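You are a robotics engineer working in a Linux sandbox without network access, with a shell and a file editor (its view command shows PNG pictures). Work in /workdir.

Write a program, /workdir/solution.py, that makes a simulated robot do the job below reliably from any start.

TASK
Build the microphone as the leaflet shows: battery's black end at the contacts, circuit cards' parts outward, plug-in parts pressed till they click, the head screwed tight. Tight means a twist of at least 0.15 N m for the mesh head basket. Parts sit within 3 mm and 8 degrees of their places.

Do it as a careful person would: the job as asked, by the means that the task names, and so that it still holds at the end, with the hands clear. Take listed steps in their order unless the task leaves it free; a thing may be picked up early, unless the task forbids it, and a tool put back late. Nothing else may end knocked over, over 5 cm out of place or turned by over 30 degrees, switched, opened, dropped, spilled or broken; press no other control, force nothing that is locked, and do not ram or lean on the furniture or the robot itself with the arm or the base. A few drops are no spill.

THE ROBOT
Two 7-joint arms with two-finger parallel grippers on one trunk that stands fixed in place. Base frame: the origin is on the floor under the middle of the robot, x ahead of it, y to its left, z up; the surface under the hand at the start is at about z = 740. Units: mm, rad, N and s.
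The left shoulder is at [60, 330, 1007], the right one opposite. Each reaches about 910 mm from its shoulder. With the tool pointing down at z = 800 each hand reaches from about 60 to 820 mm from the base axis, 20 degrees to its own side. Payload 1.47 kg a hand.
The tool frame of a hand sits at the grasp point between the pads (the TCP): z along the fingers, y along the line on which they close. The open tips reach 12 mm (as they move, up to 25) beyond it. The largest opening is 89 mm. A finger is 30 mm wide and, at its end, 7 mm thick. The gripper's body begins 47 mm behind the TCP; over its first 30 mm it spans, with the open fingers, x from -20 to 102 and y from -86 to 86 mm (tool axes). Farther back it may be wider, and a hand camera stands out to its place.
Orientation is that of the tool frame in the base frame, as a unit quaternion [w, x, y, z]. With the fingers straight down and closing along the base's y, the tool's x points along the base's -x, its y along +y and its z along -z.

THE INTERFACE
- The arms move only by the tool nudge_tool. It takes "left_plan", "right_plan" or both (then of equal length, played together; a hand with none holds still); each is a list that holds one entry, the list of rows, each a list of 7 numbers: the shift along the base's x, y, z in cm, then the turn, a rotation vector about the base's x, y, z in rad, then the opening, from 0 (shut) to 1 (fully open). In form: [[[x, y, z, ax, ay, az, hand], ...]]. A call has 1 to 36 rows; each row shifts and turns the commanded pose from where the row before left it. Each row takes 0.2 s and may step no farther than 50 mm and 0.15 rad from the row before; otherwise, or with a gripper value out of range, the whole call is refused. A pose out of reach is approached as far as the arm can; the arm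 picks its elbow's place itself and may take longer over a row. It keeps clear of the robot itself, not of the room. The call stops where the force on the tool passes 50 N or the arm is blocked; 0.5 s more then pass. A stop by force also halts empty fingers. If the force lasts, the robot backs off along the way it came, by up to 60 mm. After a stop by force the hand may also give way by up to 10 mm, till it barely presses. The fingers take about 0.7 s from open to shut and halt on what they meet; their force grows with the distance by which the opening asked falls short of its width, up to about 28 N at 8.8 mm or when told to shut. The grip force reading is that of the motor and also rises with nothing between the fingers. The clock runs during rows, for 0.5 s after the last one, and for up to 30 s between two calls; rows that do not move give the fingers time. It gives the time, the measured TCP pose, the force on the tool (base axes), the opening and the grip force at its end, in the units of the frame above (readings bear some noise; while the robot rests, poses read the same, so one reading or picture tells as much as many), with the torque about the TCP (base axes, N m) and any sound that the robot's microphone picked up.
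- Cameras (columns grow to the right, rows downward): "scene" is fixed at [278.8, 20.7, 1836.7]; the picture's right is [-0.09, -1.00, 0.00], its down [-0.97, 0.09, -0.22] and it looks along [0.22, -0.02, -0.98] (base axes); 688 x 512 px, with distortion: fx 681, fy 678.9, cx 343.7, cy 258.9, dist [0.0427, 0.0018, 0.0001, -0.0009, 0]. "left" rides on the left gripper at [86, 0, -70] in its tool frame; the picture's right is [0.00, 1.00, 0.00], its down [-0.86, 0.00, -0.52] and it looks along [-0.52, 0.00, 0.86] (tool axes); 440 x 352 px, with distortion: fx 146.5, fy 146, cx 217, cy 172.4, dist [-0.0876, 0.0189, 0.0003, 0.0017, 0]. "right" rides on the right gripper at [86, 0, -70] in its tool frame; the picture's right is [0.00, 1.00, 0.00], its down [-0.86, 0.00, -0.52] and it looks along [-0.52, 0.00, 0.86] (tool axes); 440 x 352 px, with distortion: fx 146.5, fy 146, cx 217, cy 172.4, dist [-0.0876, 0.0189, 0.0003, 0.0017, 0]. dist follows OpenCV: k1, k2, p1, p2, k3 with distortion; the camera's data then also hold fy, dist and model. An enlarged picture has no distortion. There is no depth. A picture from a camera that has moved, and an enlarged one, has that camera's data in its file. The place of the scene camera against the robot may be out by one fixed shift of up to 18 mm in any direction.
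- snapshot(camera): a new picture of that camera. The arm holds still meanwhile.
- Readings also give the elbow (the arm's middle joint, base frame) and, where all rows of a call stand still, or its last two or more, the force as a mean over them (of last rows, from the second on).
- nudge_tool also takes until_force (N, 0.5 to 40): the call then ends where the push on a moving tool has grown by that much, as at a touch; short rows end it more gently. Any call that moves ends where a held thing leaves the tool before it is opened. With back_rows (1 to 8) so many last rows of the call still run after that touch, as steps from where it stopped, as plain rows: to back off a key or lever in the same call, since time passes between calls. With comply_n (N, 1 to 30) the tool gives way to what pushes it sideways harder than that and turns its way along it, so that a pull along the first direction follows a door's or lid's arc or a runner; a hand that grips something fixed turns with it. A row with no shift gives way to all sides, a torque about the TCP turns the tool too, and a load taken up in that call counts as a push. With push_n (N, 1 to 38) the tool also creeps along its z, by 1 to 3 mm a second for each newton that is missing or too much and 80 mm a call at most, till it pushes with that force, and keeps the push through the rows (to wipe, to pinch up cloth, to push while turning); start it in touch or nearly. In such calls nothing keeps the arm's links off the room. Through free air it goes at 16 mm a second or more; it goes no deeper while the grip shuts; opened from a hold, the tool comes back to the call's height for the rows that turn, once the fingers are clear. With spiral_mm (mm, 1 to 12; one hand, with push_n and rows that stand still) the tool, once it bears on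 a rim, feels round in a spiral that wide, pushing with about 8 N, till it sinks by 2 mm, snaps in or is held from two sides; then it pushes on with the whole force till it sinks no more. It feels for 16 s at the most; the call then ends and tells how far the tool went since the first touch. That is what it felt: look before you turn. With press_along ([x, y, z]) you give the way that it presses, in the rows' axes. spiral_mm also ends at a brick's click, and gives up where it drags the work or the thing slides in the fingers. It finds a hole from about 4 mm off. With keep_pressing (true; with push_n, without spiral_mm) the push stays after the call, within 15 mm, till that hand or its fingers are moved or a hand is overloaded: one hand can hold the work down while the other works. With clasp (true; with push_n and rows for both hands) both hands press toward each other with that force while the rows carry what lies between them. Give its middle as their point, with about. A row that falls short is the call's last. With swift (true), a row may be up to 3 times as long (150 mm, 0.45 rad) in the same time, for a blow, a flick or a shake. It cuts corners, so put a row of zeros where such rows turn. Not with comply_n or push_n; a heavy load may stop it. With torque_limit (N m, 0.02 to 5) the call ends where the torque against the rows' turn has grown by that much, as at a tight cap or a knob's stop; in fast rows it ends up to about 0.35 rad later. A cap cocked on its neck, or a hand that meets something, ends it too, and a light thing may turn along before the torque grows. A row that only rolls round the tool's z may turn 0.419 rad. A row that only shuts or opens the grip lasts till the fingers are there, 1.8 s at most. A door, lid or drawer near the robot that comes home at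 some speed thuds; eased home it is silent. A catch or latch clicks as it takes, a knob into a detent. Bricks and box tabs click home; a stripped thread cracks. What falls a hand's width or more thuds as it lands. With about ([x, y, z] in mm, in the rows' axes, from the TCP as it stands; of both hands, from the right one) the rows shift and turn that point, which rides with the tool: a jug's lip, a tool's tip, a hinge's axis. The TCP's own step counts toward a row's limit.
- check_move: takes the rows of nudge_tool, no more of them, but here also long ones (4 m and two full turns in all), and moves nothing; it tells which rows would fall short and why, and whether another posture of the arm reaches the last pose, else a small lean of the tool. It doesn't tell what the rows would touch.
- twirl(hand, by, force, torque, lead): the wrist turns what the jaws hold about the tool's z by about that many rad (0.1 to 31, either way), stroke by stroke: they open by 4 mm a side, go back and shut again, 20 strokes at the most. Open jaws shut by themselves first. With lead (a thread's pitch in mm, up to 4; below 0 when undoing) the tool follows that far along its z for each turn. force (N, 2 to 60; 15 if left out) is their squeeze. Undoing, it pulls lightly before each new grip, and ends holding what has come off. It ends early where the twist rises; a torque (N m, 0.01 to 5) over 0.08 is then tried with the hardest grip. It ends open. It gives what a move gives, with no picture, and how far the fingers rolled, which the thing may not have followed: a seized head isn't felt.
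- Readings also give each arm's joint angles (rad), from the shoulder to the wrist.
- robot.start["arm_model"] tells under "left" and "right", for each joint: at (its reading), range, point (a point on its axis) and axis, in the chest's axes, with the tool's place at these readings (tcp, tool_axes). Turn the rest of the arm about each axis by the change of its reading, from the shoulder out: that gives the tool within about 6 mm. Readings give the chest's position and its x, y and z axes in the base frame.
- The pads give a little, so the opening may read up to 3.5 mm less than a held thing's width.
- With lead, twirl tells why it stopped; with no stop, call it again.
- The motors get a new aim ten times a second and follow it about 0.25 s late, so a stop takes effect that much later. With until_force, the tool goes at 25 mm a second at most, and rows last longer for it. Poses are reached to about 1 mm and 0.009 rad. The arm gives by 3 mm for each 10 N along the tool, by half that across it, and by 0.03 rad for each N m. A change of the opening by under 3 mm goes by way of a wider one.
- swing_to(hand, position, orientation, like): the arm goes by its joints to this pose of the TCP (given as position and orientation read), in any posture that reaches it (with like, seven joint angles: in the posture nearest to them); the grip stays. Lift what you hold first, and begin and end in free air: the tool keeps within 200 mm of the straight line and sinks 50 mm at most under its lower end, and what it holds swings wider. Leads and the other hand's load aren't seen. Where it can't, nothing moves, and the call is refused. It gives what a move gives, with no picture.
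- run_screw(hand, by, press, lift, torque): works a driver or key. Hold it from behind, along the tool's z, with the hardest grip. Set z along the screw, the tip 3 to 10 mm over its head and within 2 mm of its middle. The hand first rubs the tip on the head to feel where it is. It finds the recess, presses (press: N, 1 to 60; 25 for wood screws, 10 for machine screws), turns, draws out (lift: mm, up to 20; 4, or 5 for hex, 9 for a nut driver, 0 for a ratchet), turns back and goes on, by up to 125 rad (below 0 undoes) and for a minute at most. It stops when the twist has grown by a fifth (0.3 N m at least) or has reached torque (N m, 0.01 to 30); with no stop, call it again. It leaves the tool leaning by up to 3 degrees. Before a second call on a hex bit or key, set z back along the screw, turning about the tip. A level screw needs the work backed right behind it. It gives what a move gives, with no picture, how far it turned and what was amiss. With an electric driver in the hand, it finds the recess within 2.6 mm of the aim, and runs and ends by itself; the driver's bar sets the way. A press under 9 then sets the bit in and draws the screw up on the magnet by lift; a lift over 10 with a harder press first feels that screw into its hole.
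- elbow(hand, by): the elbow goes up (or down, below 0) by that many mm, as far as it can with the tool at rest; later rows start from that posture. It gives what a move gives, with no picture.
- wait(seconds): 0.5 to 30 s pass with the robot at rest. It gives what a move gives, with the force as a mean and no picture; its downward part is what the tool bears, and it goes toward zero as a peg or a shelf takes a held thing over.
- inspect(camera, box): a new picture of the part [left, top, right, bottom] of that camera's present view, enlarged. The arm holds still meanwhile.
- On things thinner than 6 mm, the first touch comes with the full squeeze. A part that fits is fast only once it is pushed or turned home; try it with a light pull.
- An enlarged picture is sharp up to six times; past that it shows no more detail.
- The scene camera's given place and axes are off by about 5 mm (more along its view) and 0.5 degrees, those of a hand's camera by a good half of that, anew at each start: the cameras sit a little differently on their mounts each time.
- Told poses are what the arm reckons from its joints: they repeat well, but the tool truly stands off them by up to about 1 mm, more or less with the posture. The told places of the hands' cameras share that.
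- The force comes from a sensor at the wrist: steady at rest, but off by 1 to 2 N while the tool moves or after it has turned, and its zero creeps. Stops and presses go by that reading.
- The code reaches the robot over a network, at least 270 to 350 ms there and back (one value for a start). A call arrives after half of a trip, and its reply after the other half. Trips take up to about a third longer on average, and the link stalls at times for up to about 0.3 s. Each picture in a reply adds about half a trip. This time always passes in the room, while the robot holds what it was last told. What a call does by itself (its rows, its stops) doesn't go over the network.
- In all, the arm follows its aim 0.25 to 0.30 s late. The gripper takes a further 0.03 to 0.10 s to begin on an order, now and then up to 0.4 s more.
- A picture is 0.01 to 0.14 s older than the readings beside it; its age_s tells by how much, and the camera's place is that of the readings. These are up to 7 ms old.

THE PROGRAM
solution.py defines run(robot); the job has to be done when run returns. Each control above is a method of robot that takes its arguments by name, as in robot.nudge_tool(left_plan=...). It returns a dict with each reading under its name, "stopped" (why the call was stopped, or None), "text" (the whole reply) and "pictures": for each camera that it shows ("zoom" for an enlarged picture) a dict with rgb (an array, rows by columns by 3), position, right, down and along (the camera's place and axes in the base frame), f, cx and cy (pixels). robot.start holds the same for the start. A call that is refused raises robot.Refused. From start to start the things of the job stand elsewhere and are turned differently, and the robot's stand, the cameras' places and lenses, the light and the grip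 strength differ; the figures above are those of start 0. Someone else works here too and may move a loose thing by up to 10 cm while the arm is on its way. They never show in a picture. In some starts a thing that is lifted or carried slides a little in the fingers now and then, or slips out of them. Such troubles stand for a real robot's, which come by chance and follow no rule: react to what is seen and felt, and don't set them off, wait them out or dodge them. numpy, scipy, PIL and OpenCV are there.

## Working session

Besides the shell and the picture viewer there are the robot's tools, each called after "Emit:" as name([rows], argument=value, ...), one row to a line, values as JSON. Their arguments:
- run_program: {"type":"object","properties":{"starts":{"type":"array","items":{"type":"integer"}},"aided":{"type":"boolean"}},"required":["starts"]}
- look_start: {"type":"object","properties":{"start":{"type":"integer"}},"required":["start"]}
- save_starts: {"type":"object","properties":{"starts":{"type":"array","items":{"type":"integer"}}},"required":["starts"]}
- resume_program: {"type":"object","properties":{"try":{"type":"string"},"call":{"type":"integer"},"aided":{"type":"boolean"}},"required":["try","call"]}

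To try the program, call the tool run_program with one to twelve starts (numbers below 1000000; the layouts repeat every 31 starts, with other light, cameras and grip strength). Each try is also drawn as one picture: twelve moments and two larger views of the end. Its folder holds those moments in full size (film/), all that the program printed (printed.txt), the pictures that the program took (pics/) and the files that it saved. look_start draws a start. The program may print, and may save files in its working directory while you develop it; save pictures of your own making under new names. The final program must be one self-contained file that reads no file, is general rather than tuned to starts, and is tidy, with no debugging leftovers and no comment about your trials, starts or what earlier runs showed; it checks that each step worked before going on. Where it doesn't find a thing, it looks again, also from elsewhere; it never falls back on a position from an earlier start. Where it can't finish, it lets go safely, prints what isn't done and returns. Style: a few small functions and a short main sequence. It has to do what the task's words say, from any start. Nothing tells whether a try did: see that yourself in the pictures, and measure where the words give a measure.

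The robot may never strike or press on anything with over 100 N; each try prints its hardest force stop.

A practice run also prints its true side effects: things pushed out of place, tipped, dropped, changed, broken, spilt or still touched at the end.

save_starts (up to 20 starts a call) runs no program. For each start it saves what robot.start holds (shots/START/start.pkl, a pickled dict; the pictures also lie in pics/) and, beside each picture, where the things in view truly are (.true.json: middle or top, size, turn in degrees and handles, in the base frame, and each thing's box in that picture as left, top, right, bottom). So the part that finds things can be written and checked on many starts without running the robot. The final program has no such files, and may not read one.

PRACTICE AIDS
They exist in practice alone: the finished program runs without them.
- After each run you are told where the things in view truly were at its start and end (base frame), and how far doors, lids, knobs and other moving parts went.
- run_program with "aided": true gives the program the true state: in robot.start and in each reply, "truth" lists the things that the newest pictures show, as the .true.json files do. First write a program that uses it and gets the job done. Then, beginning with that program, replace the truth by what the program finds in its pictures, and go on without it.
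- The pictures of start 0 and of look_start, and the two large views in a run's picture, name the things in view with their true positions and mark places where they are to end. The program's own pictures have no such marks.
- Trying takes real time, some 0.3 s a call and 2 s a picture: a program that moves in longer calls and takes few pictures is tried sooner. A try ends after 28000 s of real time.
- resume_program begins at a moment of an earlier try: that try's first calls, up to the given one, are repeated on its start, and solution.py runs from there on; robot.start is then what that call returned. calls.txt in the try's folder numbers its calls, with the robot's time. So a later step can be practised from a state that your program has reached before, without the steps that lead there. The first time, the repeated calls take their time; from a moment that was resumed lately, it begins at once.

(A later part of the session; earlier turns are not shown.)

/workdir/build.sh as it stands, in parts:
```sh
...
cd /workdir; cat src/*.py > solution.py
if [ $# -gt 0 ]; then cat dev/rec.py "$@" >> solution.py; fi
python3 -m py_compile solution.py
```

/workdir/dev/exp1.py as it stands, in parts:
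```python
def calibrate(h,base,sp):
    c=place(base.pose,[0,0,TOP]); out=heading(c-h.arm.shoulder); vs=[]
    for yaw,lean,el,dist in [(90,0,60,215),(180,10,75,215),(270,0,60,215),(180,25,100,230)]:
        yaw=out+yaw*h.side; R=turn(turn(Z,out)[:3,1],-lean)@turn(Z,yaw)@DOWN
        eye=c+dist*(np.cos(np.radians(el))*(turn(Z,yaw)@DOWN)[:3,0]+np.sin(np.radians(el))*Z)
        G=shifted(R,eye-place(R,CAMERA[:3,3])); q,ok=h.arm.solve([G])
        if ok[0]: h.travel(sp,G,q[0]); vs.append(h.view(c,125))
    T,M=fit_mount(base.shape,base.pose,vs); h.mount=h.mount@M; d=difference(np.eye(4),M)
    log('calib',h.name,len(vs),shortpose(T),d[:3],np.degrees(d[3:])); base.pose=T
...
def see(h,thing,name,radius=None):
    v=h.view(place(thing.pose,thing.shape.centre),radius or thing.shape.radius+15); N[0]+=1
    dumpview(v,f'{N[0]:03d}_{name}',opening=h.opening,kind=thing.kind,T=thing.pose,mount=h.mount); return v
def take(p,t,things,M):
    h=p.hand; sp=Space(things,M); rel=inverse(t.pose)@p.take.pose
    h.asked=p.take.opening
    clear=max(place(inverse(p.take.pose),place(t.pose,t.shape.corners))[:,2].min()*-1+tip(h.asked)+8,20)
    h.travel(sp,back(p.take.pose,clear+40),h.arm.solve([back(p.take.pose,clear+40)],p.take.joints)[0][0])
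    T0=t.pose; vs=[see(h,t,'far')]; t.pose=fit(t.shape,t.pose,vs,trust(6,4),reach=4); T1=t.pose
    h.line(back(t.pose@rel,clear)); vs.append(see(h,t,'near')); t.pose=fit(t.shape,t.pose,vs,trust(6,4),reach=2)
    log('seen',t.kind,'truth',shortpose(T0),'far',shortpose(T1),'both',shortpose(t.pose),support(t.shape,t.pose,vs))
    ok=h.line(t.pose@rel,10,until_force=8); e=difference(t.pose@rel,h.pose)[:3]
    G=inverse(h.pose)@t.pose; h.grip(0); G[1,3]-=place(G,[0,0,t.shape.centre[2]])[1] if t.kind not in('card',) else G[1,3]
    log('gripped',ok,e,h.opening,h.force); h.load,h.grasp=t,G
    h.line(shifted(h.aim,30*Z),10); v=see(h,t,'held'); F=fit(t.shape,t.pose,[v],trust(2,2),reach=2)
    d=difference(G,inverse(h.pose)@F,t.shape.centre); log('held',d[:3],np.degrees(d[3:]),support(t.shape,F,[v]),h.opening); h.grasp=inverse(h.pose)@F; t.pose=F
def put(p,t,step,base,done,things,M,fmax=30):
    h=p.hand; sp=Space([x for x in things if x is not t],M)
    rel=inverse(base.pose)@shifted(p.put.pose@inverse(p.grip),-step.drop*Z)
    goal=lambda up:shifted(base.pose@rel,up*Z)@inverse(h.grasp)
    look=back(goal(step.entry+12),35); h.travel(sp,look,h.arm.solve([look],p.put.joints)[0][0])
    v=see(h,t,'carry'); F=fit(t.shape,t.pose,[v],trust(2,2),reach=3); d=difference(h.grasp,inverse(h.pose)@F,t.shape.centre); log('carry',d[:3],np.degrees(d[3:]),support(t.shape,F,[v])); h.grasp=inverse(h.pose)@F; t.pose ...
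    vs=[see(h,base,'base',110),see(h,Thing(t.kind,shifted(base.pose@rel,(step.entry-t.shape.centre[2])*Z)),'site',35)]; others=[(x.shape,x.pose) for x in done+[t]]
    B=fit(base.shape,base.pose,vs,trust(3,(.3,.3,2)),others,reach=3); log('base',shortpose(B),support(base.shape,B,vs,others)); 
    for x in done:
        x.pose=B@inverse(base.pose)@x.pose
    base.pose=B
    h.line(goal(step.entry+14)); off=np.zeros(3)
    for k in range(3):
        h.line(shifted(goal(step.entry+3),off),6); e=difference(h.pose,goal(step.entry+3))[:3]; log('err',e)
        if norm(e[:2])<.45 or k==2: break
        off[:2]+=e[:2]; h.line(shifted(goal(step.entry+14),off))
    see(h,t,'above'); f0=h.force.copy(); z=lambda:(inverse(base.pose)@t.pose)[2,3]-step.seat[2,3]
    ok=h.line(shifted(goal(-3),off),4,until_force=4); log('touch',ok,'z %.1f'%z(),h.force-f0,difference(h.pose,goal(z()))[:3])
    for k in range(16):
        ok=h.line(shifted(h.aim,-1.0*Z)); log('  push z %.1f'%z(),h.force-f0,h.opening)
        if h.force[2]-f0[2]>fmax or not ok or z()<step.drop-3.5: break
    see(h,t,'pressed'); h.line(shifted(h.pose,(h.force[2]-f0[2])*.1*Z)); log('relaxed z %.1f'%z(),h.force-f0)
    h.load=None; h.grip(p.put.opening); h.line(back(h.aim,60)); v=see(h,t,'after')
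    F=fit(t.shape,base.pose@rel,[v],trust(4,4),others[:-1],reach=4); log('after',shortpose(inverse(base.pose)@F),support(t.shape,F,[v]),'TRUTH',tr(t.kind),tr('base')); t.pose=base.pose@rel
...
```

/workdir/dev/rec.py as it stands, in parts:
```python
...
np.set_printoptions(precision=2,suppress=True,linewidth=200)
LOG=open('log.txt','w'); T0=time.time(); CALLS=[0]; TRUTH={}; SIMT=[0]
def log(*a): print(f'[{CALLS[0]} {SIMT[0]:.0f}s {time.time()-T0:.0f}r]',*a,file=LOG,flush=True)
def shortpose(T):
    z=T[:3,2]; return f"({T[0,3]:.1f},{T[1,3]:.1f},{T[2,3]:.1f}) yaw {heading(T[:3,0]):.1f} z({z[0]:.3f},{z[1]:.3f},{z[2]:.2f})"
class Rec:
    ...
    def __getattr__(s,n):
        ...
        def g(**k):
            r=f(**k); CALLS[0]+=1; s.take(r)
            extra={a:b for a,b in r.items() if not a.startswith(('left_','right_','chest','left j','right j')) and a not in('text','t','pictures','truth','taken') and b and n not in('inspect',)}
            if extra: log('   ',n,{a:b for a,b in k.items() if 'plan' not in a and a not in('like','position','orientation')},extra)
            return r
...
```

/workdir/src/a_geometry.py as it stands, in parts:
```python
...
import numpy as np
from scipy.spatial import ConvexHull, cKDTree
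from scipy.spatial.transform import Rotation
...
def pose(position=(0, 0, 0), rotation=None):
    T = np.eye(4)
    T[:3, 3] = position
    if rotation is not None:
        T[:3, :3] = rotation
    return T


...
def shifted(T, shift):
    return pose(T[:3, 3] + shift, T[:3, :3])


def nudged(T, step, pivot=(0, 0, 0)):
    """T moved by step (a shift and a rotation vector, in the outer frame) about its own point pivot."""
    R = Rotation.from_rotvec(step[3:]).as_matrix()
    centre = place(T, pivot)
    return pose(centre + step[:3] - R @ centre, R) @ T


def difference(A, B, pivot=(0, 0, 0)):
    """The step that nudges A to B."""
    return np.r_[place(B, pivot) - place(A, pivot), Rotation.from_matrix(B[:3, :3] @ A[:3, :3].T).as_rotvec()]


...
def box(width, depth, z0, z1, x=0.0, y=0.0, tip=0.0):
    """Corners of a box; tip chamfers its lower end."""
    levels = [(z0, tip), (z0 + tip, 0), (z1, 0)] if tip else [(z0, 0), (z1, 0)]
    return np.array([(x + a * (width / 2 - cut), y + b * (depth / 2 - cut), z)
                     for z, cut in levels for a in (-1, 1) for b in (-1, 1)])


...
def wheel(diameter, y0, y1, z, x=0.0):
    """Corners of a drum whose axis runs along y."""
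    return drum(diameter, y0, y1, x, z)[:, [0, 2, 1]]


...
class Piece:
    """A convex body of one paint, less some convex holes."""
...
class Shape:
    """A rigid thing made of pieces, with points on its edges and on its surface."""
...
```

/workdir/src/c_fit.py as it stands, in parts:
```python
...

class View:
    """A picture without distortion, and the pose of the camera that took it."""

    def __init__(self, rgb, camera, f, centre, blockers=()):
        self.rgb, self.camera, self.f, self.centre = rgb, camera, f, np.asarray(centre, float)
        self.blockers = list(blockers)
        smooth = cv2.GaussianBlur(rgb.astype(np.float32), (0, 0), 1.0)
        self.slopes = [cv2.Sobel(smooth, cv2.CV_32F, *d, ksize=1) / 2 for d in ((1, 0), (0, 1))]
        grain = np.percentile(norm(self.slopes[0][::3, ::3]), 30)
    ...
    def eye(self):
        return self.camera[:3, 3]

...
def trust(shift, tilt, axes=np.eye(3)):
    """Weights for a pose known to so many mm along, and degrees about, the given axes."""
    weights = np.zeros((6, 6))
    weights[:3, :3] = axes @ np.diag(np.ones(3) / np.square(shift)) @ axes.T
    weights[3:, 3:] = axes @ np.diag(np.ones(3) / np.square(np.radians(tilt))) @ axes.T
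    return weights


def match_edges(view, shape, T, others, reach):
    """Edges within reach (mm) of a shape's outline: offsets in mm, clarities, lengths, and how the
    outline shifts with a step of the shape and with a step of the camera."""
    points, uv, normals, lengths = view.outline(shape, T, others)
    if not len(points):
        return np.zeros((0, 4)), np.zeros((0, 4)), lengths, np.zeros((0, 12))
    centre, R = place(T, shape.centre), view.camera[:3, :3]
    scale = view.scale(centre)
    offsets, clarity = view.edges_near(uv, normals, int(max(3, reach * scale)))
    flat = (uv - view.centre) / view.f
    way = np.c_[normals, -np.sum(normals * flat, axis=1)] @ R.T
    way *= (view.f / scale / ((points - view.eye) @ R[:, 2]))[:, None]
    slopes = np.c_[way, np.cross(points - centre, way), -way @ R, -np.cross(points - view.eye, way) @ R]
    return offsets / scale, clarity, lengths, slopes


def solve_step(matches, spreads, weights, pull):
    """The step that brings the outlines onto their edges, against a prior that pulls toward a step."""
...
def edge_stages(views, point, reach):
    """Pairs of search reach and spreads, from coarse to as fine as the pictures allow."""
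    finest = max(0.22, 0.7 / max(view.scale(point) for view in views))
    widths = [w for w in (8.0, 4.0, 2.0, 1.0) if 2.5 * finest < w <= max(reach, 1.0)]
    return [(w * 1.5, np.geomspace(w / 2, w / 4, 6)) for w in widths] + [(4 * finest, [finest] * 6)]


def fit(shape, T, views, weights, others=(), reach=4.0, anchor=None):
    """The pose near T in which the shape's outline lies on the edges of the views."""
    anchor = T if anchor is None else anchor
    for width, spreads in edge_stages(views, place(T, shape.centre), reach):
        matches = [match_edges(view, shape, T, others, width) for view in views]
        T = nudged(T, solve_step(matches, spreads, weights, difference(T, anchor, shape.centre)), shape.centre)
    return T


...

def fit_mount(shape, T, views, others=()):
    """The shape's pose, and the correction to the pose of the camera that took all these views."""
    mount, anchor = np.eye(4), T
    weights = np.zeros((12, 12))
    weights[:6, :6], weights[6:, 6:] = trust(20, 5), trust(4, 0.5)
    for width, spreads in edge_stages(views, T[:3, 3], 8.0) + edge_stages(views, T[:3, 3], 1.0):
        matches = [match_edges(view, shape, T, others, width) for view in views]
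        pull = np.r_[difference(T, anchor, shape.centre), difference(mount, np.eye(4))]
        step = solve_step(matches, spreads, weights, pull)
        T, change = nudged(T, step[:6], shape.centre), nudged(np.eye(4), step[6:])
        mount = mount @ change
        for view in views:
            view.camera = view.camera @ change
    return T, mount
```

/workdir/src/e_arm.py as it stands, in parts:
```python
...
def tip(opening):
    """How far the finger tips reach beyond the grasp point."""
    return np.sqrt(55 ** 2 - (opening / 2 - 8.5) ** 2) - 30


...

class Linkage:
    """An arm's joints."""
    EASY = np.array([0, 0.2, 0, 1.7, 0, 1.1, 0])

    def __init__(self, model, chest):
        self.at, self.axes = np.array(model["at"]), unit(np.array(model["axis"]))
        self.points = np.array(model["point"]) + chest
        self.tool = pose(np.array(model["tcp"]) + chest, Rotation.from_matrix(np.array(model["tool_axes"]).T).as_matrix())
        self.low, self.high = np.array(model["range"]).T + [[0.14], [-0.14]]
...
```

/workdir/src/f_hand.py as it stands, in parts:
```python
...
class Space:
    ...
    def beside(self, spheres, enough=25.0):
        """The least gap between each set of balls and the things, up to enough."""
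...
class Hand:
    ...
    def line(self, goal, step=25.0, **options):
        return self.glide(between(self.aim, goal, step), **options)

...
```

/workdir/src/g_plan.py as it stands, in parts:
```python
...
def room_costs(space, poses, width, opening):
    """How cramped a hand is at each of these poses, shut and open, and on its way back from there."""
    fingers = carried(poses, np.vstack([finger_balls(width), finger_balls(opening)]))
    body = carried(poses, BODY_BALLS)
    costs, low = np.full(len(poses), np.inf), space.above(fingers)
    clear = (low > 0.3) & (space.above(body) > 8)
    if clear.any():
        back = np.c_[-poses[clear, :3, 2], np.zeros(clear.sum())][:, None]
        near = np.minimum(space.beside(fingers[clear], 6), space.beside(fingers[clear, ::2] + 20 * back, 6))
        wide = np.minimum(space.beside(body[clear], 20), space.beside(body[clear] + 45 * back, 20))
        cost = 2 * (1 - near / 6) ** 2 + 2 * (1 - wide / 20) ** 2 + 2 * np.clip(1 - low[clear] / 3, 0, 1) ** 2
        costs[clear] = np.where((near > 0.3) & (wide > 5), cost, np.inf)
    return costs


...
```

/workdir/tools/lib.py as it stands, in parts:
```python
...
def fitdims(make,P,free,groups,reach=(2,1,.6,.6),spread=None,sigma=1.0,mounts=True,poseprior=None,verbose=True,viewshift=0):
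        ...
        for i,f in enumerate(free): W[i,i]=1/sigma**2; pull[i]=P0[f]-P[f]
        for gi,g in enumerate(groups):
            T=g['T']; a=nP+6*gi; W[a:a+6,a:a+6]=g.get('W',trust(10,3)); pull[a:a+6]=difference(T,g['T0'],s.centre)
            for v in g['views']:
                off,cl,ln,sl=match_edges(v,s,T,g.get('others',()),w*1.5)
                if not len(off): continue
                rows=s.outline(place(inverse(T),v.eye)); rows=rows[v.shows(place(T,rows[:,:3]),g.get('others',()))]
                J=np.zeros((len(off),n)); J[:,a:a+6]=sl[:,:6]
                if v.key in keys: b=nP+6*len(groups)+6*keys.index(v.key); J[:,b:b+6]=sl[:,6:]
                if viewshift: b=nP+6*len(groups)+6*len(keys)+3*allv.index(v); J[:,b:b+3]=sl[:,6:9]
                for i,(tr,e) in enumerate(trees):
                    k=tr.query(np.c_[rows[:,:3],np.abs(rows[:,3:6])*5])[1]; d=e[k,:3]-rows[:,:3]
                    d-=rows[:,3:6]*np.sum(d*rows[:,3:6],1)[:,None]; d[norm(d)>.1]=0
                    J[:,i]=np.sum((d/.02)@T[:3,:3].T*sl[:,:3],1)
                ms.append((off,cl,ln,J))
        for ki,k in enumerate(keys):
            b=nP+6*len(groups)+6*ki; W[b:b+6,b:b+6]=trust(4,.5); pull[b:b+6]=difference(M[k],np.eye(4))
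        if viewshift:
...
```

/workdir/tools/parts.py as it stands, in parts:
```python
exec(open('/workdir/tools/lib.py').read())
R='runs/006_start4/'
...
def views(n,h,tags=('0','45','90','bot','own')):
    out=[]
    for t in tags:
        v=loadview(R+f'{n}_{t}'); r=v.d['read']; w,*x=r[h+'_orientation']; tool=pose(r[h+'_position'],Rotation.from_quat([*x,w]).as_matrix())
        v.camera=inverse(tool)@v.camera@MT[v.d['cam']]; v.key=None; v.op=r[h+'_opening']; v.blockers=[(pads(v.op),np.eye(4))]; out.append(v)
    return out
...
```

View /workdir/view/a.png

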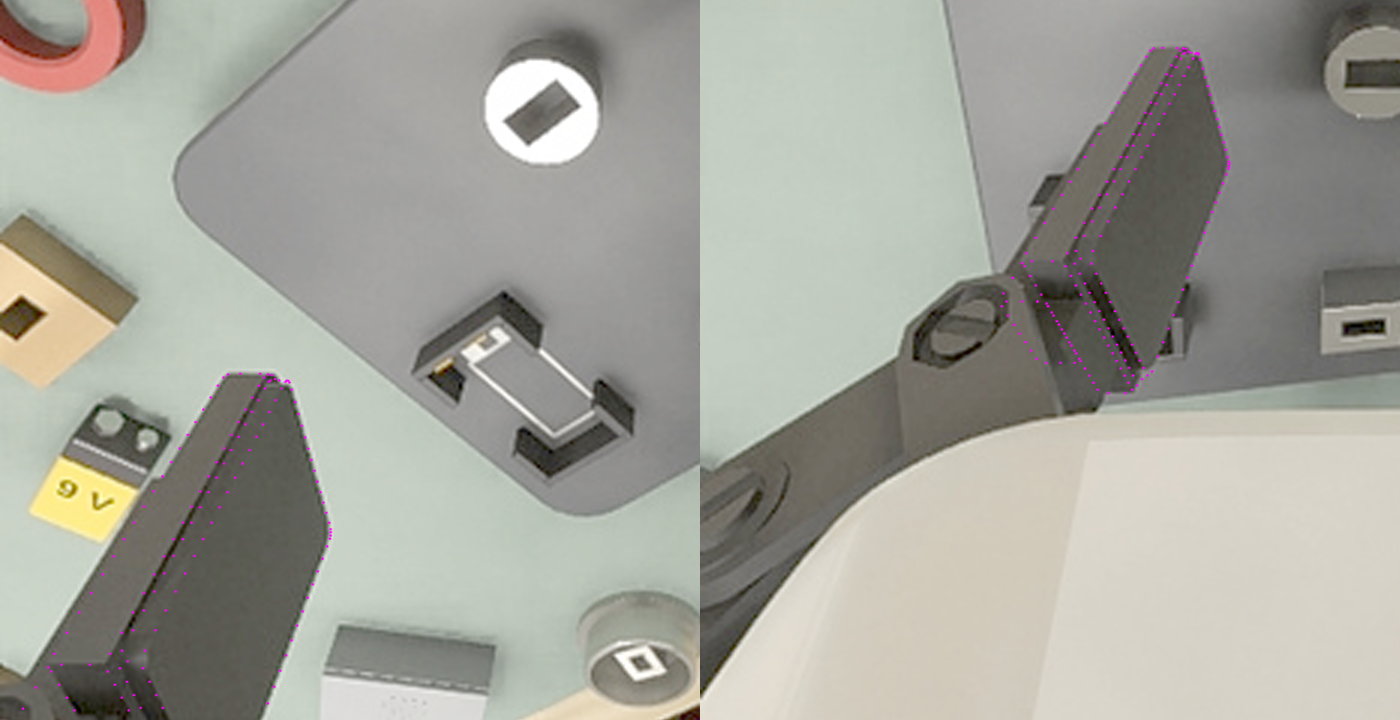

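```bash
cd /workdir && python3 - <<'EOF'
s=open('src/c_fit.py').read()
s=s.replace("""    outline shifts with a step of the shape and with a step of the camera.\"\"\"""","""    outline shifts with a step of the shape, with its size and with a step of the camera.\"\"\"""")
s=s.replace("lengths, np.zeros((0, 12))","lengths, np.zeros((0, 13))")
s=s.replace("""    slopes = np.c_[way, np.cross(points - centre, way), -way @ R, -np.cross(points - view.eye, way) @ R]""",
"""    slopes = np.c_[way, np.cross(points - centre, way), np.sum((points - centre) * way, axis=1) / shape.radius,
                   -way @ R, -np.cross(points - view.eye, way) @ R]""")
s=s.replace("""        T = nudged(T, solve_step(matches, spreads, weights, difference(T, anchor, shape.centre)), shape.centre)""",
"""        pull = np.r_[difference(T, anchor, shape.centre), 0]
        T = nudged(T, solve_step(matches, spreads, block_diag(weights, SIZE_WEIGHT), pull)[:6], shape.centre)""")
a=s.index("def fit_mount"); s=s[:a]+'''def fit_mount(shape, T, views, fingers):
    """The shape's pose, and the correction to the pose of the hand's camera that took all these views."""
    mount, anchor = np.eye(4), T
    weights = block_diag(trust(20, 5), SIZE_WEIGHT, trust(4, 0.5))
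    coarse, fine = edge_stages(views, T[:3, 3], 8.0), edge_stages(views, T[:3, 3], 2.0)
    for stage, (width, spreads) in enumerate(coarse + fine):
        matches = [match_edges(view, shape, T, (), width) for view in views]
        for view in views if stage >= len(coarse) else ():
            bare = View(view.rgb, view.camera, view.f, view.centre)
            *found, slopes = match_edges(bare, fingers, view.tool, (), width)
            matches.append((*found, slopes * (np.arange(13) > 6)))
        pull = np.r_[difference(T, anchor, shape.centre), 0, difference(mount, np.eye(4))]
        step = solve_step(matches, spreads, weights, pull)
        T, change = nudged(T, step[:6], shape.centre), nudged(np.eye(4), step[7:])
        mount = mount @ change
        for view in views:
            view.camera = view.camera @ change
    return T, mount


'''
s=s.replace("""class View:""","""SIZE_WEIGHT = 1 / 0.2 ** 2  # rounded edges make a shape look smaller or larger by about 0.2 mm


class View:""")
open('src/c_fit.py','w').write(s)
s=open('src/a_geometry.py').read()
s=s.replace("from scipy.spatial import","from scipy.linalg import block_diag\nfrom scipy.spatial import")
open('src/a_geometry.py','w').write(s)
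s=open('src/e_arm.py').read()
s=s.replace('''class Linkage:''','''def finger_shape(opening):
    """The pads and their plates, true to size."""
    def plate(width, radius, y0, y1, z0, z1):
        ends = [wheel(2 * radius, y0, y1, z1 - radius, side * (width / 2 - radius)) for side in (-1, 1)]
        return np.vstack([*ends, box(width, abs(y1 - y0), z0, z0 + 1, y=(y0 + y1) / 2)])

    half, end = opening / 2, tip(opening)
    return Shape(*[Piece("black", corners) for side in (-1, 1) for corners in (
        plate(29, 1.2, side * half, side * (half + 2), end - 37.9, end - 0.75),
        plate(31.8, 3, side * (half + 2), side * (half + 6.9), end - 39, end))])


class Linkage:''')
open('src/e_arm.py','w').write(s)
s=open('src/g_plan.py').read()
s=s.replace("""        near = np.minimum(space.beside(fingers[clear], 6), space.beside(fingers[clear, ::2] + 20 * back, 6))
        wide = np.minimum(space.beside(body[clear], 20), space.beside(body[clear] + 45 * back, 20))
""","""        near = np.minimum(space.beside(fingers[clear], 6), space.beside(fingers[clear, 1::2] + 25 * back, 6))
        wide = np.min([space.beside(body[clear] + way, 20) for way in (0, 50 * back, 100 * back, [0, 0, 45, 0])], axis=0)
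""")
open('src/g_plan.py','w').write(s)
s=open('tools/lib.py').read()
s=s.replace("J[:,b:b+6]=sl[:,6:]","J[:,b:b+6]=sl[:,7:]").replace("sl[:,6:9]","sl[:,7:10]")
open('tools/lib.py','w').write(s)
s=open('dev/exp1.py').read()
s=s.replace("fit_mount(base.shape,base.pose,vs)","fit_mount(base.shape,base.pose,vs,finger_shape(h.opening))").replace("[(90,0,60,215),(180,10,75,215),(270,0,60,215),(180,25,100,230)]","[(90,0,58,215),(180,15,75,215),(270,0,58,215)]")
s=s.replace("""    ok=h.line(t.pose@rel,10,until_force=8); e=difference(t.pose@rel,h.pose)[:3]
""","""    ok=h.line(t.pose@rel,10,until_force=8); e=difference(t.pose@rel,h.pose)[:3]
    vs.append(see(h,t,'at')); t.pose=fit(t.shape,t.pose,vs,trust(6,4),reach=1); log('   three',shortpose(t.pose))
""")
s=s.replace("fit(t.shape,t.pose,[v],trust(2,2),reach=2)","fit(t.shape,t.pose,[v],trust((.4,.4,3),2),reach=2)").replace("fit(t.shape,t.pose,[v],trust(2,2),reach=3)","fit(t.shape,t.pose,[v],trust((.4,.4,3),2),reach=3)")
a=s.index("    for k in range(16):"); b=s.index("    see(h,t,'pressed')")
s=s[:a]+"""    for k in range(12):
        ok=h.line(shifted(h.aim,-3.0*Z),1); log('  push z %.1f'%z(),h.force-f0,h.opening)
        if h.force[2]-f0[2]>fmax or not ok or z()<step.drop-3.5: break
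"""+s[b:]
s=s.replace("(h.force[2]-f0[2])*.1*Z","0*Z").replace("fmax=30","fmax=24")
open('dev/exp1.py','w').write(s)
s=open('dev/rec.py').read()
s=s.replace("and b and n not in('inspect',)}","and b and n not in('inspect',) and not a.startswith('stopped in')}; extra={a:(b[:90] if a=='stopped' else b) for a,b in extra.items()}")
s=s.replace("LOG=open(","np.set_printoptions(legacy='1.25')\nLOG=open(")
open('dev/rec.py','w').write(s)
EOF
sed -i 's/^UPTO=9/UPTO=15/' dev/exp1.py; ./build.sh dev/exp1.py
```

```text
(no output)
```

Emit:
run_program(starts=[4,35], aided=true)

```text
start 4: the program ran to its end; ended at 760 s after 437 calls; force stops 8, the hardest at 61 N; side effects: mic capsule on the floor; picture: runs/009_start4/film.png
truly, at the start (base frame, mm): microphone desk base middle [550.0, -60.0, 768.0], turned -90.0 degrees; rubber damping ring middle [681.0, 29.0, 756.0], turned -124.0 degrees; preamp circuit card middle [631.0, 200.0, 780.0], turned -90.0 degrees; preamp circuit card middle [631.0, 275.0, 780.0], turned -90.0 degrees; microphone body tube middle [389.0, 312.0, 785.0], turned -124.0 degrees; brass trim ring middle [535.0, -245.0, 765.0], turned -90.0 degrees; nine volt battery middle [576.0, 158.0, 758.0], turned -166.0 degrees; microphone frame middle [343.0, 207.0, 796.0], turned -172.0 degrees; capsule deck middle [384.0, 79.0, 758.0], turned -15.0 degrees; capsule saddle middle [643.0, 316.0, 761.0], turned 25.0 degrees; microphone capsule middle [680.0, 205.0, 754.0], turned 137.0 degrees; mesh head basket middle [452.0, -258.0, 785.0], turned -107.0 degrees; battery cover middle [426.0, 167.0, 760.0], turned 129.0 degrees; gain knob middle [331.0, -155.0, 749.0], turned 116.0 degrees; mute button cap middle [532.0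, -448.0, 756.0], turned 123.0 degrees; pop filter middle [595.0, -380.0, 850.0], turned -90.0 degrees
truly, at the end (base frame, mm): microphone desk base middle [546.0, -58.0, 768.0], turned -90.0 degrees; rubber damping ring middle [586.0, -58.0, 780.0], turned 123.0 degrees; preamp circuit card middle [624.0, 202.0, 780.0], turned -89.0 degrees; preamp circuit card middle [624.0, 278.0, 780.0], turned -89.0 degrees; microphone body tube middle [586.0, -58.0, 843.0], turned 86.0 degrees; brass trim ring middle [494.0, -67.0, 784.0], turned 86.0 degrees; nine volt battery middle [522.0, 7.0, 782.0], turned -89.0 degrees; microphone frame middle [586.0, -58.0, 831.0], turned -90.0 degrees; capsule deck middle [595.0, -265.0, 772.0], turned -9.0 degrees; capsule saddle middle [567.0, 240.0, 761.0], turned 94.0 degrees; mesh head basket middle [656.0, 52.0, 775.0], turned -111.0 degrees; battery cover middle [521.0, 8.0, 785.0], turned 90.0 degrees; gain knob middle [499.0, -125.0, 785.0], turned 121.0 degrees; mute button cap middle [552.0, -124.0, 783.0], turned -179.0 degrees; pop filter middle [456.0, -151.0, 774.0], turned -10.0 degrees

start 35: the program crashed; ended at 203 s after 84 calls; force stops 0; side effects: mic mute is still touched; picture: runs/009_start35/film.png
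truly, at the start (base frame, mm): microphone desk base middle [550.0, -60.0, 768.0], turned -90.0 degrees; rubber damping ring middle [681.0, 29.0, 756.0], turned -124.0 degrees; preamp circuit card middle [631.0, 200.0, 780.0], turned -90.0 degrees; preamp circuit card middle [631.0, 275.0, 780.0], turned -90.0 degrees; microphone body tube middle [389.0, 312.0, 785.0], turned -124.0 degrees; brass trim ring middle [535.0, -245.0, 765.0], turned -90.0 degrees; nine volt battery middle [576.0, 158.0, 758.0], turned -166.0 degrees; microphone frame middle [343.0, 207.0, 796.0], turned -172.0 degrees; capsule deck middle [384.0, 79.0, 758.0], turned -15.0 degrees; capsule saddle middle [643.0, 316.0, 761.0], turned 25.0 degrees; microphone capsule middle [680.0, 205.0, 754.0], turned 137.0 degrees; mesh head basket middle [452.0, -258.0, 785.0], turned -107.0 degrees; battery cover middle [426.0, 167.0, 760.0], turned 129.0 degrees; gain knob middle [331.0, -155.0, 749.0], turned 116.0 degrees; mute button cap middle [532.0, -448.0, 756.0], turned 123.0 degrees; pop filter middle [595.0, -380.0, 850.0], turned -90.0 degrees
truly, at the end (base frame, mm): microphone desk base middle [550.0, -60.0, 768.0], turned -90.0 degrees; rubber damping ring middle [590.0, -60.0, 783.0], turned 110.0 degrees; preamp circuit card middle [631.0, 200.0, 780.0], turned -90.0 degrees; preamp circuit card middle [631.0, 275.0, 780.0], turned -90.0 degrees; microphone body tube middle [389.0, 312.0, 785.0], turned -124.0 degrees; brass trim ring middle [535.0, -245.0, 765.0], turned -90.0 degrees; nine volt battery middle [526.0, 6.0, 782.0], turned -90.0 degrees; microphone frame middle [343.0, 207.0, 796.0], turned -172.0 degrees; capsule deck middle [384.0, 79.0, 758.0], turned -15.0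 degrees; capsule saddle middle [643.0, 316.0, 761.0], turned 25.0 degrees; microphone capsule middle [680.0, 205.0, 754.0], turned 137.0 degrees; mesh head basket middle [452.0, -258.0, 785.0], turned -107.0 degrees; battery cover middle [426.0, 167.0, 760.0], turned 129.0 degrees; gain knob middle [331.0, -155.0, 749.0], turned 116.0 degrees; mute button cap middle [493.0, -105.0, 880.0], turned 163.0 degrees; pop filter middle [595.0, -380.0, 850.0], turned -90.0 degrees
Traceback (most recent call last):
  File "solution.py", line 820, in swing
    self.call("swing_to", position=goal[:3, 3].tolist(), orientation=[w, x, y, z], like=joints.tolist())
    ~~~~~~~~~^^^^^^^^^^^^^^^^^^^^^^^^^^^^^^^^^^^^^^^^^^^^^^^^^^^^^^^^^^^^^^^^^^^^^^^^^^^^^^^^^^^^^^^^^^^
  File "solution.py", line 729, in call
    reply = self.note(getattr(self.robot, control)(hand=self.name, **arguments))
                      ~~~~~~~~~~~~~~~~~~~~~~~~~~~~^^^^^^^^^^^^^^^^^^^^^^^^^^^^^
  File "solution.py", line 1015, in g
    r=f(**k); CALLS[0]+=1; s.take(r)
Refused: it found no way there; nothing moved

During handling of the above exception, another exception occurred:

Traceback (most recent call last):
  File "solution.py", line 1103, in run
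    take(p,t,things,M); put(p,t,step,base,done,things,M); done.append(t)
                        ~~~^^^^^^^^^^^^^^^^^^^^^^^^^^^^^
  File "solution.py", line 1070, in put
    look=back(goal(step.entry+12),35); h.travel(sp,look,h.arm.solve([look],p.put.joints)[0][0])
                                       ~~~~~~~~^^^^^^^^^^^^^^^^^^^^^^^^^^^^^^^^^^^^^^^^^^^^^^^^
  File "solution.py", line 815, in travel
    self.swing(goal, joints)
    ~~~~~~~~~~^^^^^^^^^^^^^^
  File "solution.py", line 822, in swing
    raise Setback("the %s hand does not get there: %s" % (self.name, refusal))
<run_path>.Setback: the right hand does not get there: it found no way there; nothing moved
```

```bash
cd /workdir; ls runs; head -c 16000 <(cut -c1-230 runs/009_start4/log.txt | grep -v "until_force': 4")
```

```text
002_start1
003_start1
004_start0
004_start4
005_start4
006_start4
007_start4
008_start4
009_start35
009_start4
[8 20s 21r] calib left 3 (550.2,-59.8,748.6) yaw -89.8 z(-0.001,0.000,1.00) [ 1.23 -1.3  -5.25] [-0.21  0.35 -0.23]
[15 40s 40r] calib right 3 (549.9,-59.2,748.3) yaw -89.7 z(-0.001,0.001,1.00) [ 2.1   0.83 -0.57] [ 0.34 -0.15 -0.08]
[16 45s 46r] ===== battery left 1.1875544879356346 26.4 [ 0.   -8.92 13.66] 14.999999999999996
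[21 58s 58r] seen battery truth (576.0,158.0,749.8) yaw -166.0 z(0.000,0.000,1.00) far (575.8,158.2,748.7) yaw -165.5 z(-0.006,0.018,1.00) both (576.6,155.8,751.5) yaw -165.6 z(-0.011,0.024,1.00) (0.6328636140623484, 584.199302248
[23 60s 61r]    three (576.3,157.8,749.6) yaw -165.4 z(-0.002,0.015,1.00)
[24 62s 62r] gripped True [ 0.09 -0.45  0.24] 26.5 [0.3 0.  0.3]
[26 64s 65r] held [0.03 0.02 0.44] [ 0.45 -0.09  0.23] (0.8197809455127819, 254.02613407201395) 26.5
[28 68s 71r] carry [-0.06 -0.14  0.08] [-0.13  0.15  0.23] (0.7609195890205992, 256.25822297683726)
[30 68s 73r] base (550.0,-59.3,747.8) yaw -89.6 z(-0.000,-0.004,1.00) (0.7711329089938306, 2068.193151045441)
[32 72s 77r] err [-0.31  0.49  0.38]
[34 75s 79r] err [-0.01 -0.11 -0.12]
[36 77s 83r] touch False z 11.0 [-0.1 -0.1  0. ] [-0.01 -0.11  0.  ]
[37 78s 85r]   push z 9.2 [-0.1  0.2  1.9] 26.5
[38 80s 88r]   push z 7.7 [2.4 0.1 4.6] 26.5
[39 82s 93r]     nudge_tool {} {'stopped': 'stopped in row 3 (left hand): the held thing left the tool; the commanded pose is now the '}
[39 82s 93r]   push z 9.0 [0.1 0.2 1.1] 0.0
[41 83s 97r] relaxed z 9.0 [-0.1  0.1  0.1]
[44 86s 102r] after (-66.0,-26.7,25.8) yaw 0.6 z(-0.012,0.049,1.00) (0.6091871246344076, 285.3496157025892) TRUTH [([524.0, 7.0, 787.0], -90.0, 16, [772.0, 802.0])] [([550.0, -60.0, 768.0], -90.0, 0, [749.0, 788.0])]
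[44 86s 119r] ===== rubber ring left 0.8634434614230295 43.7 [0. 0. 4.] 0.0
[48 109s 138r] seen rubber ring truth (681.0,29.0,749.5) yaw -124.0 z(0.000,0.000,1.00) far (680.8,28.9,748.9) yaw -123.7 z(-0.003,-0.016,1.00) both (680.0,27.9,751.4) yaw -123.6 z(-0.006,-0.020,1.00) (0.5206847787617018, 559.4649
[50 111s 140r]    three (680.3,28.2,750.3) yaw -123.5 z(0.007,-0.004,1.00)
[51 114s 144r] gripped True [-0.18 -0.35  0.39] 42.1 [-0.1  0.   0.2]
[53 115s 147r] held [-0.26  0.04  0.61] [ 0.49 -0.54  0.05] (0.4263440609684773, 227.8254730397807) 42.1
[56 127s 166r] carry [-0.23  0.01  0.3 ] [-0.37 -0.05  0.08] (0.5619559868034504, 229.32924308930893)
[58 127s 168r] base (551.1,-60.2,747.9) yaw -89.8 z(-0.001,0.001,1.00) (0.7840156705017893, 1528.2785055665836)
[60 131s 173r] err [-0.09 -0.49  0.02]
[62 134s 177r] err [0.31 0.41 0.12]
[64 136s 180r] err [-0.59 -0.19  0.32]
[66 138s 184r] touch False z 15.4 [0.3 0.3 0.5] [-0.69  0.31 -0.01]
[67 140s 187r]   push z 15.4 [-1.6  1.1  5.1] 42.1
[68 141s 190r]   push z 15.2 [-1.8  0.7  8.6] 42.1
[70 143s 193r] relaxed z 15.2 [-1.5  0.6  8.4]
[73 146s 197r] after (0.5,39.0,23.6) yaw -149.8 z(-0.011,0.086,1.00) (0.2955217294811783, 280.1213139425163) TRUTH [([593.0, -62.0, 788.0], 118.0, 26, [770.0, 807.0])] [([550.0, -60.0, 768.0], -90.0, 0, [749.0, 788.0])]
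[73 146s 198r] ===== mute cap right 0.43023000017650564 17.8 [ 0.   -0.02  7.32] 14.999999999999996
[78 160s 210r] seen mute cap truth (532.0,-448.0,748.6) yaw 123.0 z(0.000,0.000,1.00) far (531.5,-447.8,749.1) yaw 123.3 z(0.010,0.013,1.00) both (532.2,-448.2,748.6) yaw 123.1 z(0.010,0.012,1.00) (0.769553725656416, 198.467008232
[80 162s 212r]    three (532.2,-447.7,748.4) yaw 123.2 z(0.008,0.013,1.00)
[81 164s 213r] gripped True [0.22 0.84 0.5 ] 17.9 [ 0.4  0.  -0.1]
[83 165s 216r] held [-0.17 -0.03 -0.46] [ 0.13 -0.05  0.03] (0.9279560482320695, 54.24190024454567) 17.9
[85 171s 223r] carry [-0.02 -0.01 -0.05] [-0.02 -0.49  0.07] (0.9827352051988518, 52.906148077292976)
[87 171s 226r] base (549.9,-59.4,747.0) yaw -89.9 z(-0.001,0.003,1.00) (0.6108535051775069, 1444.0993303009177)
[89 175s 229r] err [ 0.4  -0.16 -0.71]
[91 178s 233r] touch False z 3.7 [0.6 0.5 0.2] [0.   0.24 0.01]
[92 179s 235r]   push z 3.5 [-0.5 -1.1  5.1] 17.9
[93 181s 238r]     nudge_tool {} {'heard': 'snap'}
[93 181s 238r]   push z 2.6 [-4.  -2.7 10.3] 17.9
[94 182s 242r]   push z 2.6 [-7.5 -4.  16.2] 17.9
[96 184s 248r] relaxed z 2.6 [-7.5 -3.5 16.3]
[99 187s 253r] after (66.2,4.6,27.8) yaw -89.5 z(-0.009,-0.000,1.00) (0.941400267461498, 99.32602025063761) TRUTH [([555.0, -126.0, 783.0], -180.0, 0, [775.0, 790.0])] [([550.0, -60.0, 768.0], -90.0, 0, [749.0, 788.0])]
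[99 187s 254r] ===== gain knob left 0.6523318087659252 25.3 [0. 0. 3.] 0.0
[104 201s 266r] seen gain knob truth (331.0,-155.0,740.1) yaw 116.0 z(0.000,0.000,1.00) far (333.2,-154.0,743.2) yaw 116.0 z(-0.007,-0.014,1.00) both (332.8,-154.5,741.9) yaw 116.3 z(-0.033,0.001,1.00) (0.7173630332277323, 180.239
[106 204s 269r]    three (332.2,-154.7,741.0) yaw 116.2 z(-0.044,-0.007,1.00)
[107 207s 271r] gripped True [0.92 0.06 0.61] 26.0 [ 0.2  0.1 -0.2]
[109 208s 273r] held [-0.    0.04 -0.3 ] [-0.02  0.14  0.08] (0.8544797680581108, 66.77768649571514) 26.0
[111 211s 276r] carry [-0.05  0.03  0.18] [-0.1  -0.01  0.08] (0.7582998168340228, 66.78790636082553)
[113 211s 277r] base (549.9,-59.8,746.4) yaw -89.8 z(-0.001,0.004,1.00) (0.8252900806870282, 1516.4764578853562)
[115 215s 279r] err [-1.    0.33  0.63]
[117 218s 281r] err [ 0.4  -0.07  0.13]
[119 220s 283r] touch False z 3.1 [ 2.4  0.2 -1.3] [-0.8  -0.67  0.  ]
[120 222s 285r]   push z 3.1 [0.6 2.9 3.3] 26.0
[121 223s 287r]   push z 3.1 [-1.3  4.9  8. ] 26.0
[123 225s 289r] relaxed z 3.0 [-1.7  5.1  8.6]
[126 228s 292r] after (65.6,-47.6,30.1) yaw -150.0 z(0.006,-0.005,1.00) (0.8480460326360848, 89.63742850922554) TRUTH [([502.0, -126.0, 785.0], 120.0, 0, [776.0, 794.0])] [([550.0, -60.0, 768.0], -90.0, 0, [749.0, 788.0])]
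[126 228s 293r] ===== battery cover left 0.36284213690181794 40.6 [ 0.   0.  13.5] 0.0
[130 234s 296r] seen battery cover truth (426.0,167.0,749.2) yaw 129.0 z(0.000,0.000,1.00) far (424.8,166.6,747.2) yaw 129.2 z(0.044,0.038,1.00) both (424.8,166.2,747.1) yaw 129.4 z(0.044,0.050,1.00) (0.6807577557307168, 523.23569
[132 236s 297r]    three (425.4,166.5,747.9) yaw 129.2 z(0.027,0.038,1.00)
[133 239s 298r] gripped True [ 0.27 -0.24 -0.36] 40.5 [ 0.1  0.2 -0.1]
[135 240s 300r] held [-0.09 -0.01  0.21] [ 0.69  0.16 -0.15] (0.7322082569460169, 201.91516255311035) 40.5
[137 243s 303r] carry [-0.1  -0.04  0.12] [-0.1   0.13  0.01] (0.8119043247049164, 198.40471770676476)
[139 243s 304r] base (549.7,-60.3,746.4) yaw -89.8 z(0.001,0.006,1.00) (0.7128173970862064, 1360.333916619376)
[141 248s 306r] err [-0.31  0.8   0.59]
[143 250s 307r] err [-0.11 -0.2  -0.31]
[145 252s 309r] touch False z 12.0 [-0.2  0.2  0.8] [-0.21 -0.2   0.  ]
[146 254s 311r]   push z 11.7 [-1.4  1.4  5.2] 40.5
[147 255s 313r]   push z 11.6 [-3.2  3.1 10. ] 40.5
[149 258s 316r] relaxed z 6.3 [ 0.1  0.2 -0.2]
[152 261s 318r] after (-66.3,-25.3,26.8) yaw -179.9 z(0.001,0.005,1.00) (0.8350691919420549, 261.6126183651474) TRUTH [([525.0, 6.0, 785.0], 90.0, 0, [774.0, 796.0])] [([550.0, -60.0, 768.0], -90.0, 0, [749.0, 788.0])]
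[152 261s 319r] ===== frame right 0.6841471919237446 16 [ 0.  0. 58.] 0.0
[158 282s 329r] seen frame truth (343.0,207.0,740.0) yaw -172.0 z(0.000,0.000,1.00) far (342.9,206.4,739.6) yaw -172.1 z(-0.003,0.003,1.00) both (343.1,206.5,738.4) yaw -172.1 z(-0.002,0.004,1.00) (0.6557322501000632, 1311.0417083
[160 286s 331r]    three (342.7,206.5,738.9) yaw -172.2 z(0.000,0.005,1.00)
[161 288s 332r] gripped True [-0.04 -0.55  0.25] 16.1 [-0.1  0.2  0.4]
[163 290s 334r] held [ 0.31 -0.1   0.01] [-0.65 -0.29 -0.21] (0.5960002036374594, 580.6853409057276) 16.1
[166 302s 347r] carry [ 0.14  0.01 -0.13] [ 0.07 -0.03 -0.01] (0.6491852092051771, 580.8395517291431)
[168 302s 349r] base (550.3,-59.0,748.3) yaw -89.7 z(-0.001,0.006,1.00) (0.7530939293655791, 1123.680942957424)
[170 307s 351r] err [ 0.09  0.19 -0.  ]
[172 309s 353r] touch False z 13.1 [ 0.7  1.6 -0.9] [-0.01 -0.01  0.01]
[173 310s 355r]   push z 11.1 [ 0.8  1.8 -0.5] 16.1
[174 312s 357r]   push z 7.3 [ 2.5  0.4 -1.9] 16.1
[175 313s 359r]   push z 5.3 [ 2.2 -0.1  0.2] 16.1
[176 315s 360r]   push z 2.8 [ 2.4 -0.4  0.7] 16.1
[177 316s 362r]   push z 0.9 [ 1.4 -0.7  3.4] 16.1
[178 318s 364r]     nudge_tool {} {'heard': 'snap'}
[178 318s 364r]   push z 0.0 [-2.8 -2.4  8.1] 16.1
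[180 319s 367r] relaxed z 0.0 [-2.6 -2.8  7.7]
[183 323s 372r] after (1.6,39.7,26.6) yaw -0.4 z(0.009,-0.000,1.00) (0.6757299767583353, 657.7916149911146) TRUTH [([590.0, -60.0, 831.0], -90.0, 0, [775.0, 887.0])] [([550.0, -60.0, 768.0], -90.0, 0, [749.0, 788.0])]
[183 323s 372r] ===== card left 0.5630434023403627 2 [ 0. -0. 56.] 0.0
[189 340s 380r] seen card truth (633.8,200.0,749.0) yaw -90.0 z(0.000,0.000,1.00) far (633.6,200.6,751.0) yaw -85.4 z(0.001,-0.025,1.00) both (632.9,200.6,749.3) yaw -84.7 z(0.018,-0.022,1.00) (0.4790770999756213, 509.936235990993
[191 342s 382r]    three (632.9,200.5,749.8) yaw -84.5 z(0.017,-0.030,1.00)
[192 345s 383r] gripped True [ 0.39  0.37 -0.54] 2.3 [ 1.5  0.2 -0.1]
[193 346s 385r]     nudge_tool {} {'stopped': 'stopped in row 3 (left hand): the held thing left the tool; the commanded pose is now the '}
[194 346s 385r] held [ 0.06 -0.1   1.1 ] [-0.83 -0.3   0.01] (0.2584772865456613, 129.25502439227589) 0.0
[196 350s 387r] carry [-0.08 -0.05  0.24] [ 0.35 -0.26 -0.24] (0.08608234075436064, 125.14747843406239)
[198 350s 389r] base (549.3,-58.3,750.3) yaw -89.4 z(0.004,0.002,1.00) (0.46388337314108696, 1175.5568314009772)
[200 354s 390r] err [ 0.63  0.4  -0.46]
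[202 357s 391r] err [-0.57 -0.1   0.04]
[204 359s 392r] err [0.03 0.1  0.44]
[206 364s 395r] touch False z 13.4 [0.6 0.  0.5] [-0.37  0.6   0.01]
[207 365s 397r]   push z 13.4 [ 1.3 -1.2  3.6] 0.0
[209 367s 399r] relaxed z 13.4 [ 2.5 -2.3  0.2]
[212 370s 401r] after (-2.5,34.2,65.1) yaw -1.2 z(0.021,-0.002,1.00) (0.22598463093881593, 173.93131818748586) TRUTH [([624.0, 202.0, 780.0], -89.0, 2, [749.0, 811.0]), ([623.0, 278.0, 780.0], -89.0, 2, [749.0, 811.0])] [([546.0, 
[212 370s 402r] ===== card left 0.5923535815949299 2 [ 0. -0. 56.] 0.0
[216 379s 407r] seen card truth (633.8,275.0,749.0) yaw -90.0 z(0.000,0.000,1.00) far (636.5,278.2,752.2) yaw -89.7 z(0.001,-0.053,1.00) both (636.5,279.4,753.5) yaw -89.9 z(0.005,-0.062,1.00) (0.2778939717809032, 438.998434460040
[218 381s 409r]    three (636.6,280.6,755.7) yaw -90.0 z(-0.002,-0.063,1.00)
[219 383s 410r] gripped True [-0.68  0.96  0.65] 0.0 [-0.2 -0.2  0.1]
[221 384s 411r] held [ 0.06 -0.   -0.11] [ 0.69  0.06 -0.45] (0.38495915170880096, 112.68917513625514) 0.0
[223 392s 416r] carry [0.05 0.01 2.33] [-0.17 -0.19  0.53] (0.1070169720349047, 122.52351407217363)
[225 392s 417r] base (549.7,-59.3,750.9) yaw -89.5 z(0.003,-0.004,1.00) (0.4055726238326571, 1009.086750181113)
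[227 397s 418r] err [ 0.81 -1.16 -0.79]
[229 399s 420r] err [-0.29  0.34  0.11]
[231 404s 423r] touch False z 7.1 [0.3 0.4 1.1] [-0.49 -0.06  0.  ]
[232 406s 424r]   push z 7.0 [0.2 2.1 4.1] 0.0
[234 407s 427r] relaxed z 7.1 [1.7 0.8 0.5]
[237 410s 430r] after (0.6,50.3,64.0) yaw -179.9 z(0.005,-0.121,0.99) (0.2262350206650962, 255.06281010664168) TRUTH [([624.0, 202.0, 780.0], -89.0, 2, [749.0, 811.0]), ([624.0, 278.0, 780.0], -89.0, 0, [749.0, 811.0])] [([546.0, 
[237 410s 431r] ===== tube right 0.3692621691789937 48 [ 0.   -2.91 25.16] 14.999999999999996
[245 435s 443r] seen tube truth (389.0,312.0,749.1) yaw -124.0 z(0.000,0.000,1.00) far (384.7,311.2,748.3) yaw -124.0 z(-0.004,0.017,1.00) both (384.7,311.3,746.3) yaw -123.5 z(-0.014,0.011,1.00) (0.3075156204540224, 829.912518577
[247 439s 445r]    three (384.7,311.4,747.4) yaw -123.0 z(-0.012,0.013,1.00)
[248 442s 446r] gripped True [0.17 1.04 0.29] 48.1 [-0.1 -0.2  2. ]
[250 443s 450r] held [-0.2   0.04  0.63] [0.81 1.14 0.37] (0.6091665205105353, 411.3474093989209) 48.1
[252 450s 455r] carry [-0.2  -0.04 -0.14] [-0.   -0.38  0.03] (0.5600997382004571, 407.481820862)
[254 450s 456r] base (550.0,-59.5,752.4) yaw -89.3 z(0.006,-0.001,1.00) (0.4253394566158155, 782.6257389797764)
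[256 454s 458r] err [ 0.15 -1.    0.31]
[258 457s 460r] err [-0.35  0.8   0.51]
[260 459s 461r] err [-0.45  0.    0.11]
[262 462s 464r] touch False z 66.2 [ 1.6 -0.7  0.6] [-0.45 -0.3   0.01]
[263 463s 465r]   push z 66.1 [ 0.4 -1.7  5. ] 48.1
[264 465s 467r]   push z 65.7 [-0.6 -2.6  8.4] 48.1
[266 466s 469r] relaxed z 65.3 [-0.3 -2.2  8.3]
[269 470s 473r] after (2.6,39.6,55.1) yaw 179.2 z(-0.046,-0.016,1.00) (0.23620582661441245, 404.97854293648845) TRUTH [([594.0, -67.0, 904.0], 85.0, 21, [858.0, 949.0])] [([546.0, -58.0, 768.0], -89.0, 0, [749.0, 788.0])]
[269 470s 476r] ===== deck left 0.8245489465428093 43 [3.73 3.73 7.49] 14.999999999999996
[274 485s 483r] seen deck truth (384.0,79.0,748.6) yaw -15.0 z(0.000,0.000,1.00) far (376.9,77.4,742.2) yaw -15.5 z(0.132,0.097,0.99) both (377.2,77.5,745.0) yaw -14.9 z(0.130,0.110,0.99) (0.38814013302788014, 1251.1035334138005)
[276 487s 484r]    three (377.1,77.5,744.8) yaw -15.0 z(0.128,0.116,0.98)
[277 489s 485r]     nudge_tool {} {'stopped': 'stopped in row 1 (left hand): the force on the tool passed its limit at 50 N (the readings', 'stops so far': '1, the hardest at 50 N'}
[277 489s 485r] gripped True [-1.03 -0.26 -0.54] 43.2 [ 0.7 -1.2  3.8]
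[278 490s 487r]     nudge_tool {} {'stops so far': '1, the hardest at 50 N'}
[279 490s 487r] held [ 0.16  0.12 -0.09] [0.71 8.75 0.05] (0.6527488888928661, 536.0850331138291) 43.2
[280 495s 491r]     nudge_tool {} {'stops so far': '1, the hardest at 50 N'}
[281 497s 493r]     swing_to {'hand': 'left'} {'stops so far': '1, the hardest at 50 N'}
[282 497s 494r] carry [ 0.22  0.01 -1.29] [-0.57  7.06  1.06] (0.691800084243902, 497.92461458474884)
[284 497s 496r] base (550.1,-60.2,754.2) yaw -90.5 z(0.005,0.002,1.00) (0.32986957730307964, 1035.9157268641368)
[285 500s 498r]     nudge_tool {} {'stopped': 'stopped in row 2 (left hand): the force on the tool passed its limit at 55 N (the readings', 'stops so far': '2, the hardest at 55 N'}
[286 502s 502r]     nudge_tool {} {'stopped': 'stopped in row 9 (left hand): the force on the tool passed its limit at 56 N (the readings', 'stops so far': '3, the hardest at 56 N'}
[286 502s 502r] err [ -7.11  -3.85 -49.99]
[287 504s 505r]     nudge_tool {} {'stopped': 'stopped in row 2 (left hand): the arm was blocked; the commanded pose is now the measured ', 'stops so far': '4, the hardest at 56 N'}
[288 507s 509r]     nudge_tool {} {'stopped': 'stopped in row 9 (left hand): the force on the tool passed its limit at 56 N (the readings', 'stops so far': '5, the hardest at 56 N'}
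[288 507s 509r] err [ -4.61  -0.85 -50.19]
[289 509s 512r]     nudge_tool {} {'stopped': 'stopped in row 2 (left hand): the arm was blocked; the commanded pose is now the measured ', 'stops so far': '6, the hardest at 56 N'}
[290 511s 516r]     nudge_tool {} {'stopped': 'stopped in row 9 (left hand): the force on the tool passed its limit at 56 N (the readings', 'stops so far': '7, the hardest at 56 N'}
[290 511s 516r] err [ -0.11   0.35 -49.89]
[292 513s 519r] touch False z 60.5 [0.1 0.1 0.8] [-0.11  0.35 -0.14]
[293 515s 521r]     nudge_tool {} {'stops so far': '7, the hardest at 56 N'}
[293 515s 521r]   push z 60.5 [-0.6  0.9  3.6] 43.2
[294 516s 523r]     nudge_tool {} {'stops so far': '7, the hardest at 56 N'}
[294 516s 523r]   push z 60.5 [-1.2  1.6  6.8] 43.2
[296 518s 526r]     nudge_tool {} {'stops so far': '7, the hardest at 56 N'}
[296 518s 526r] relaxed z 60.4 [-1.   1.5  7.1]
[297 520s 528r]     nudge_tool {} {'stops so far': '7, the hardest at 56 N'}
[298 521s 529r]     nudge_tool {} {'stops so far': '7, the hardest at 56 N'}
[299 521s 530r] after (1.3,38.5,127.8) yaw -0.6 z(-0.086,0.010,1.00) (0.18540399160100157, 616.7721175064278) TRUTH [([595.0, -65.0, 951.0], -94.0, 19, [930.0, 972.0])] [([546.0, -58.0, 768.0], -89.0, 0, [749.0, 788.0])]
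[299 521s 531r] ===== saddle left 0.532486587708131 13 [ 0. -0. 19.] 0.0
[300 526s 534r]     nudge_tool {} {'stops so far': '7, the hardest at 56 N'}
[302 528s 536r]     nudge_tool {} {'stops so far': '7, the hardest at 56 N'}
[303 528s 536r] seen sa
```

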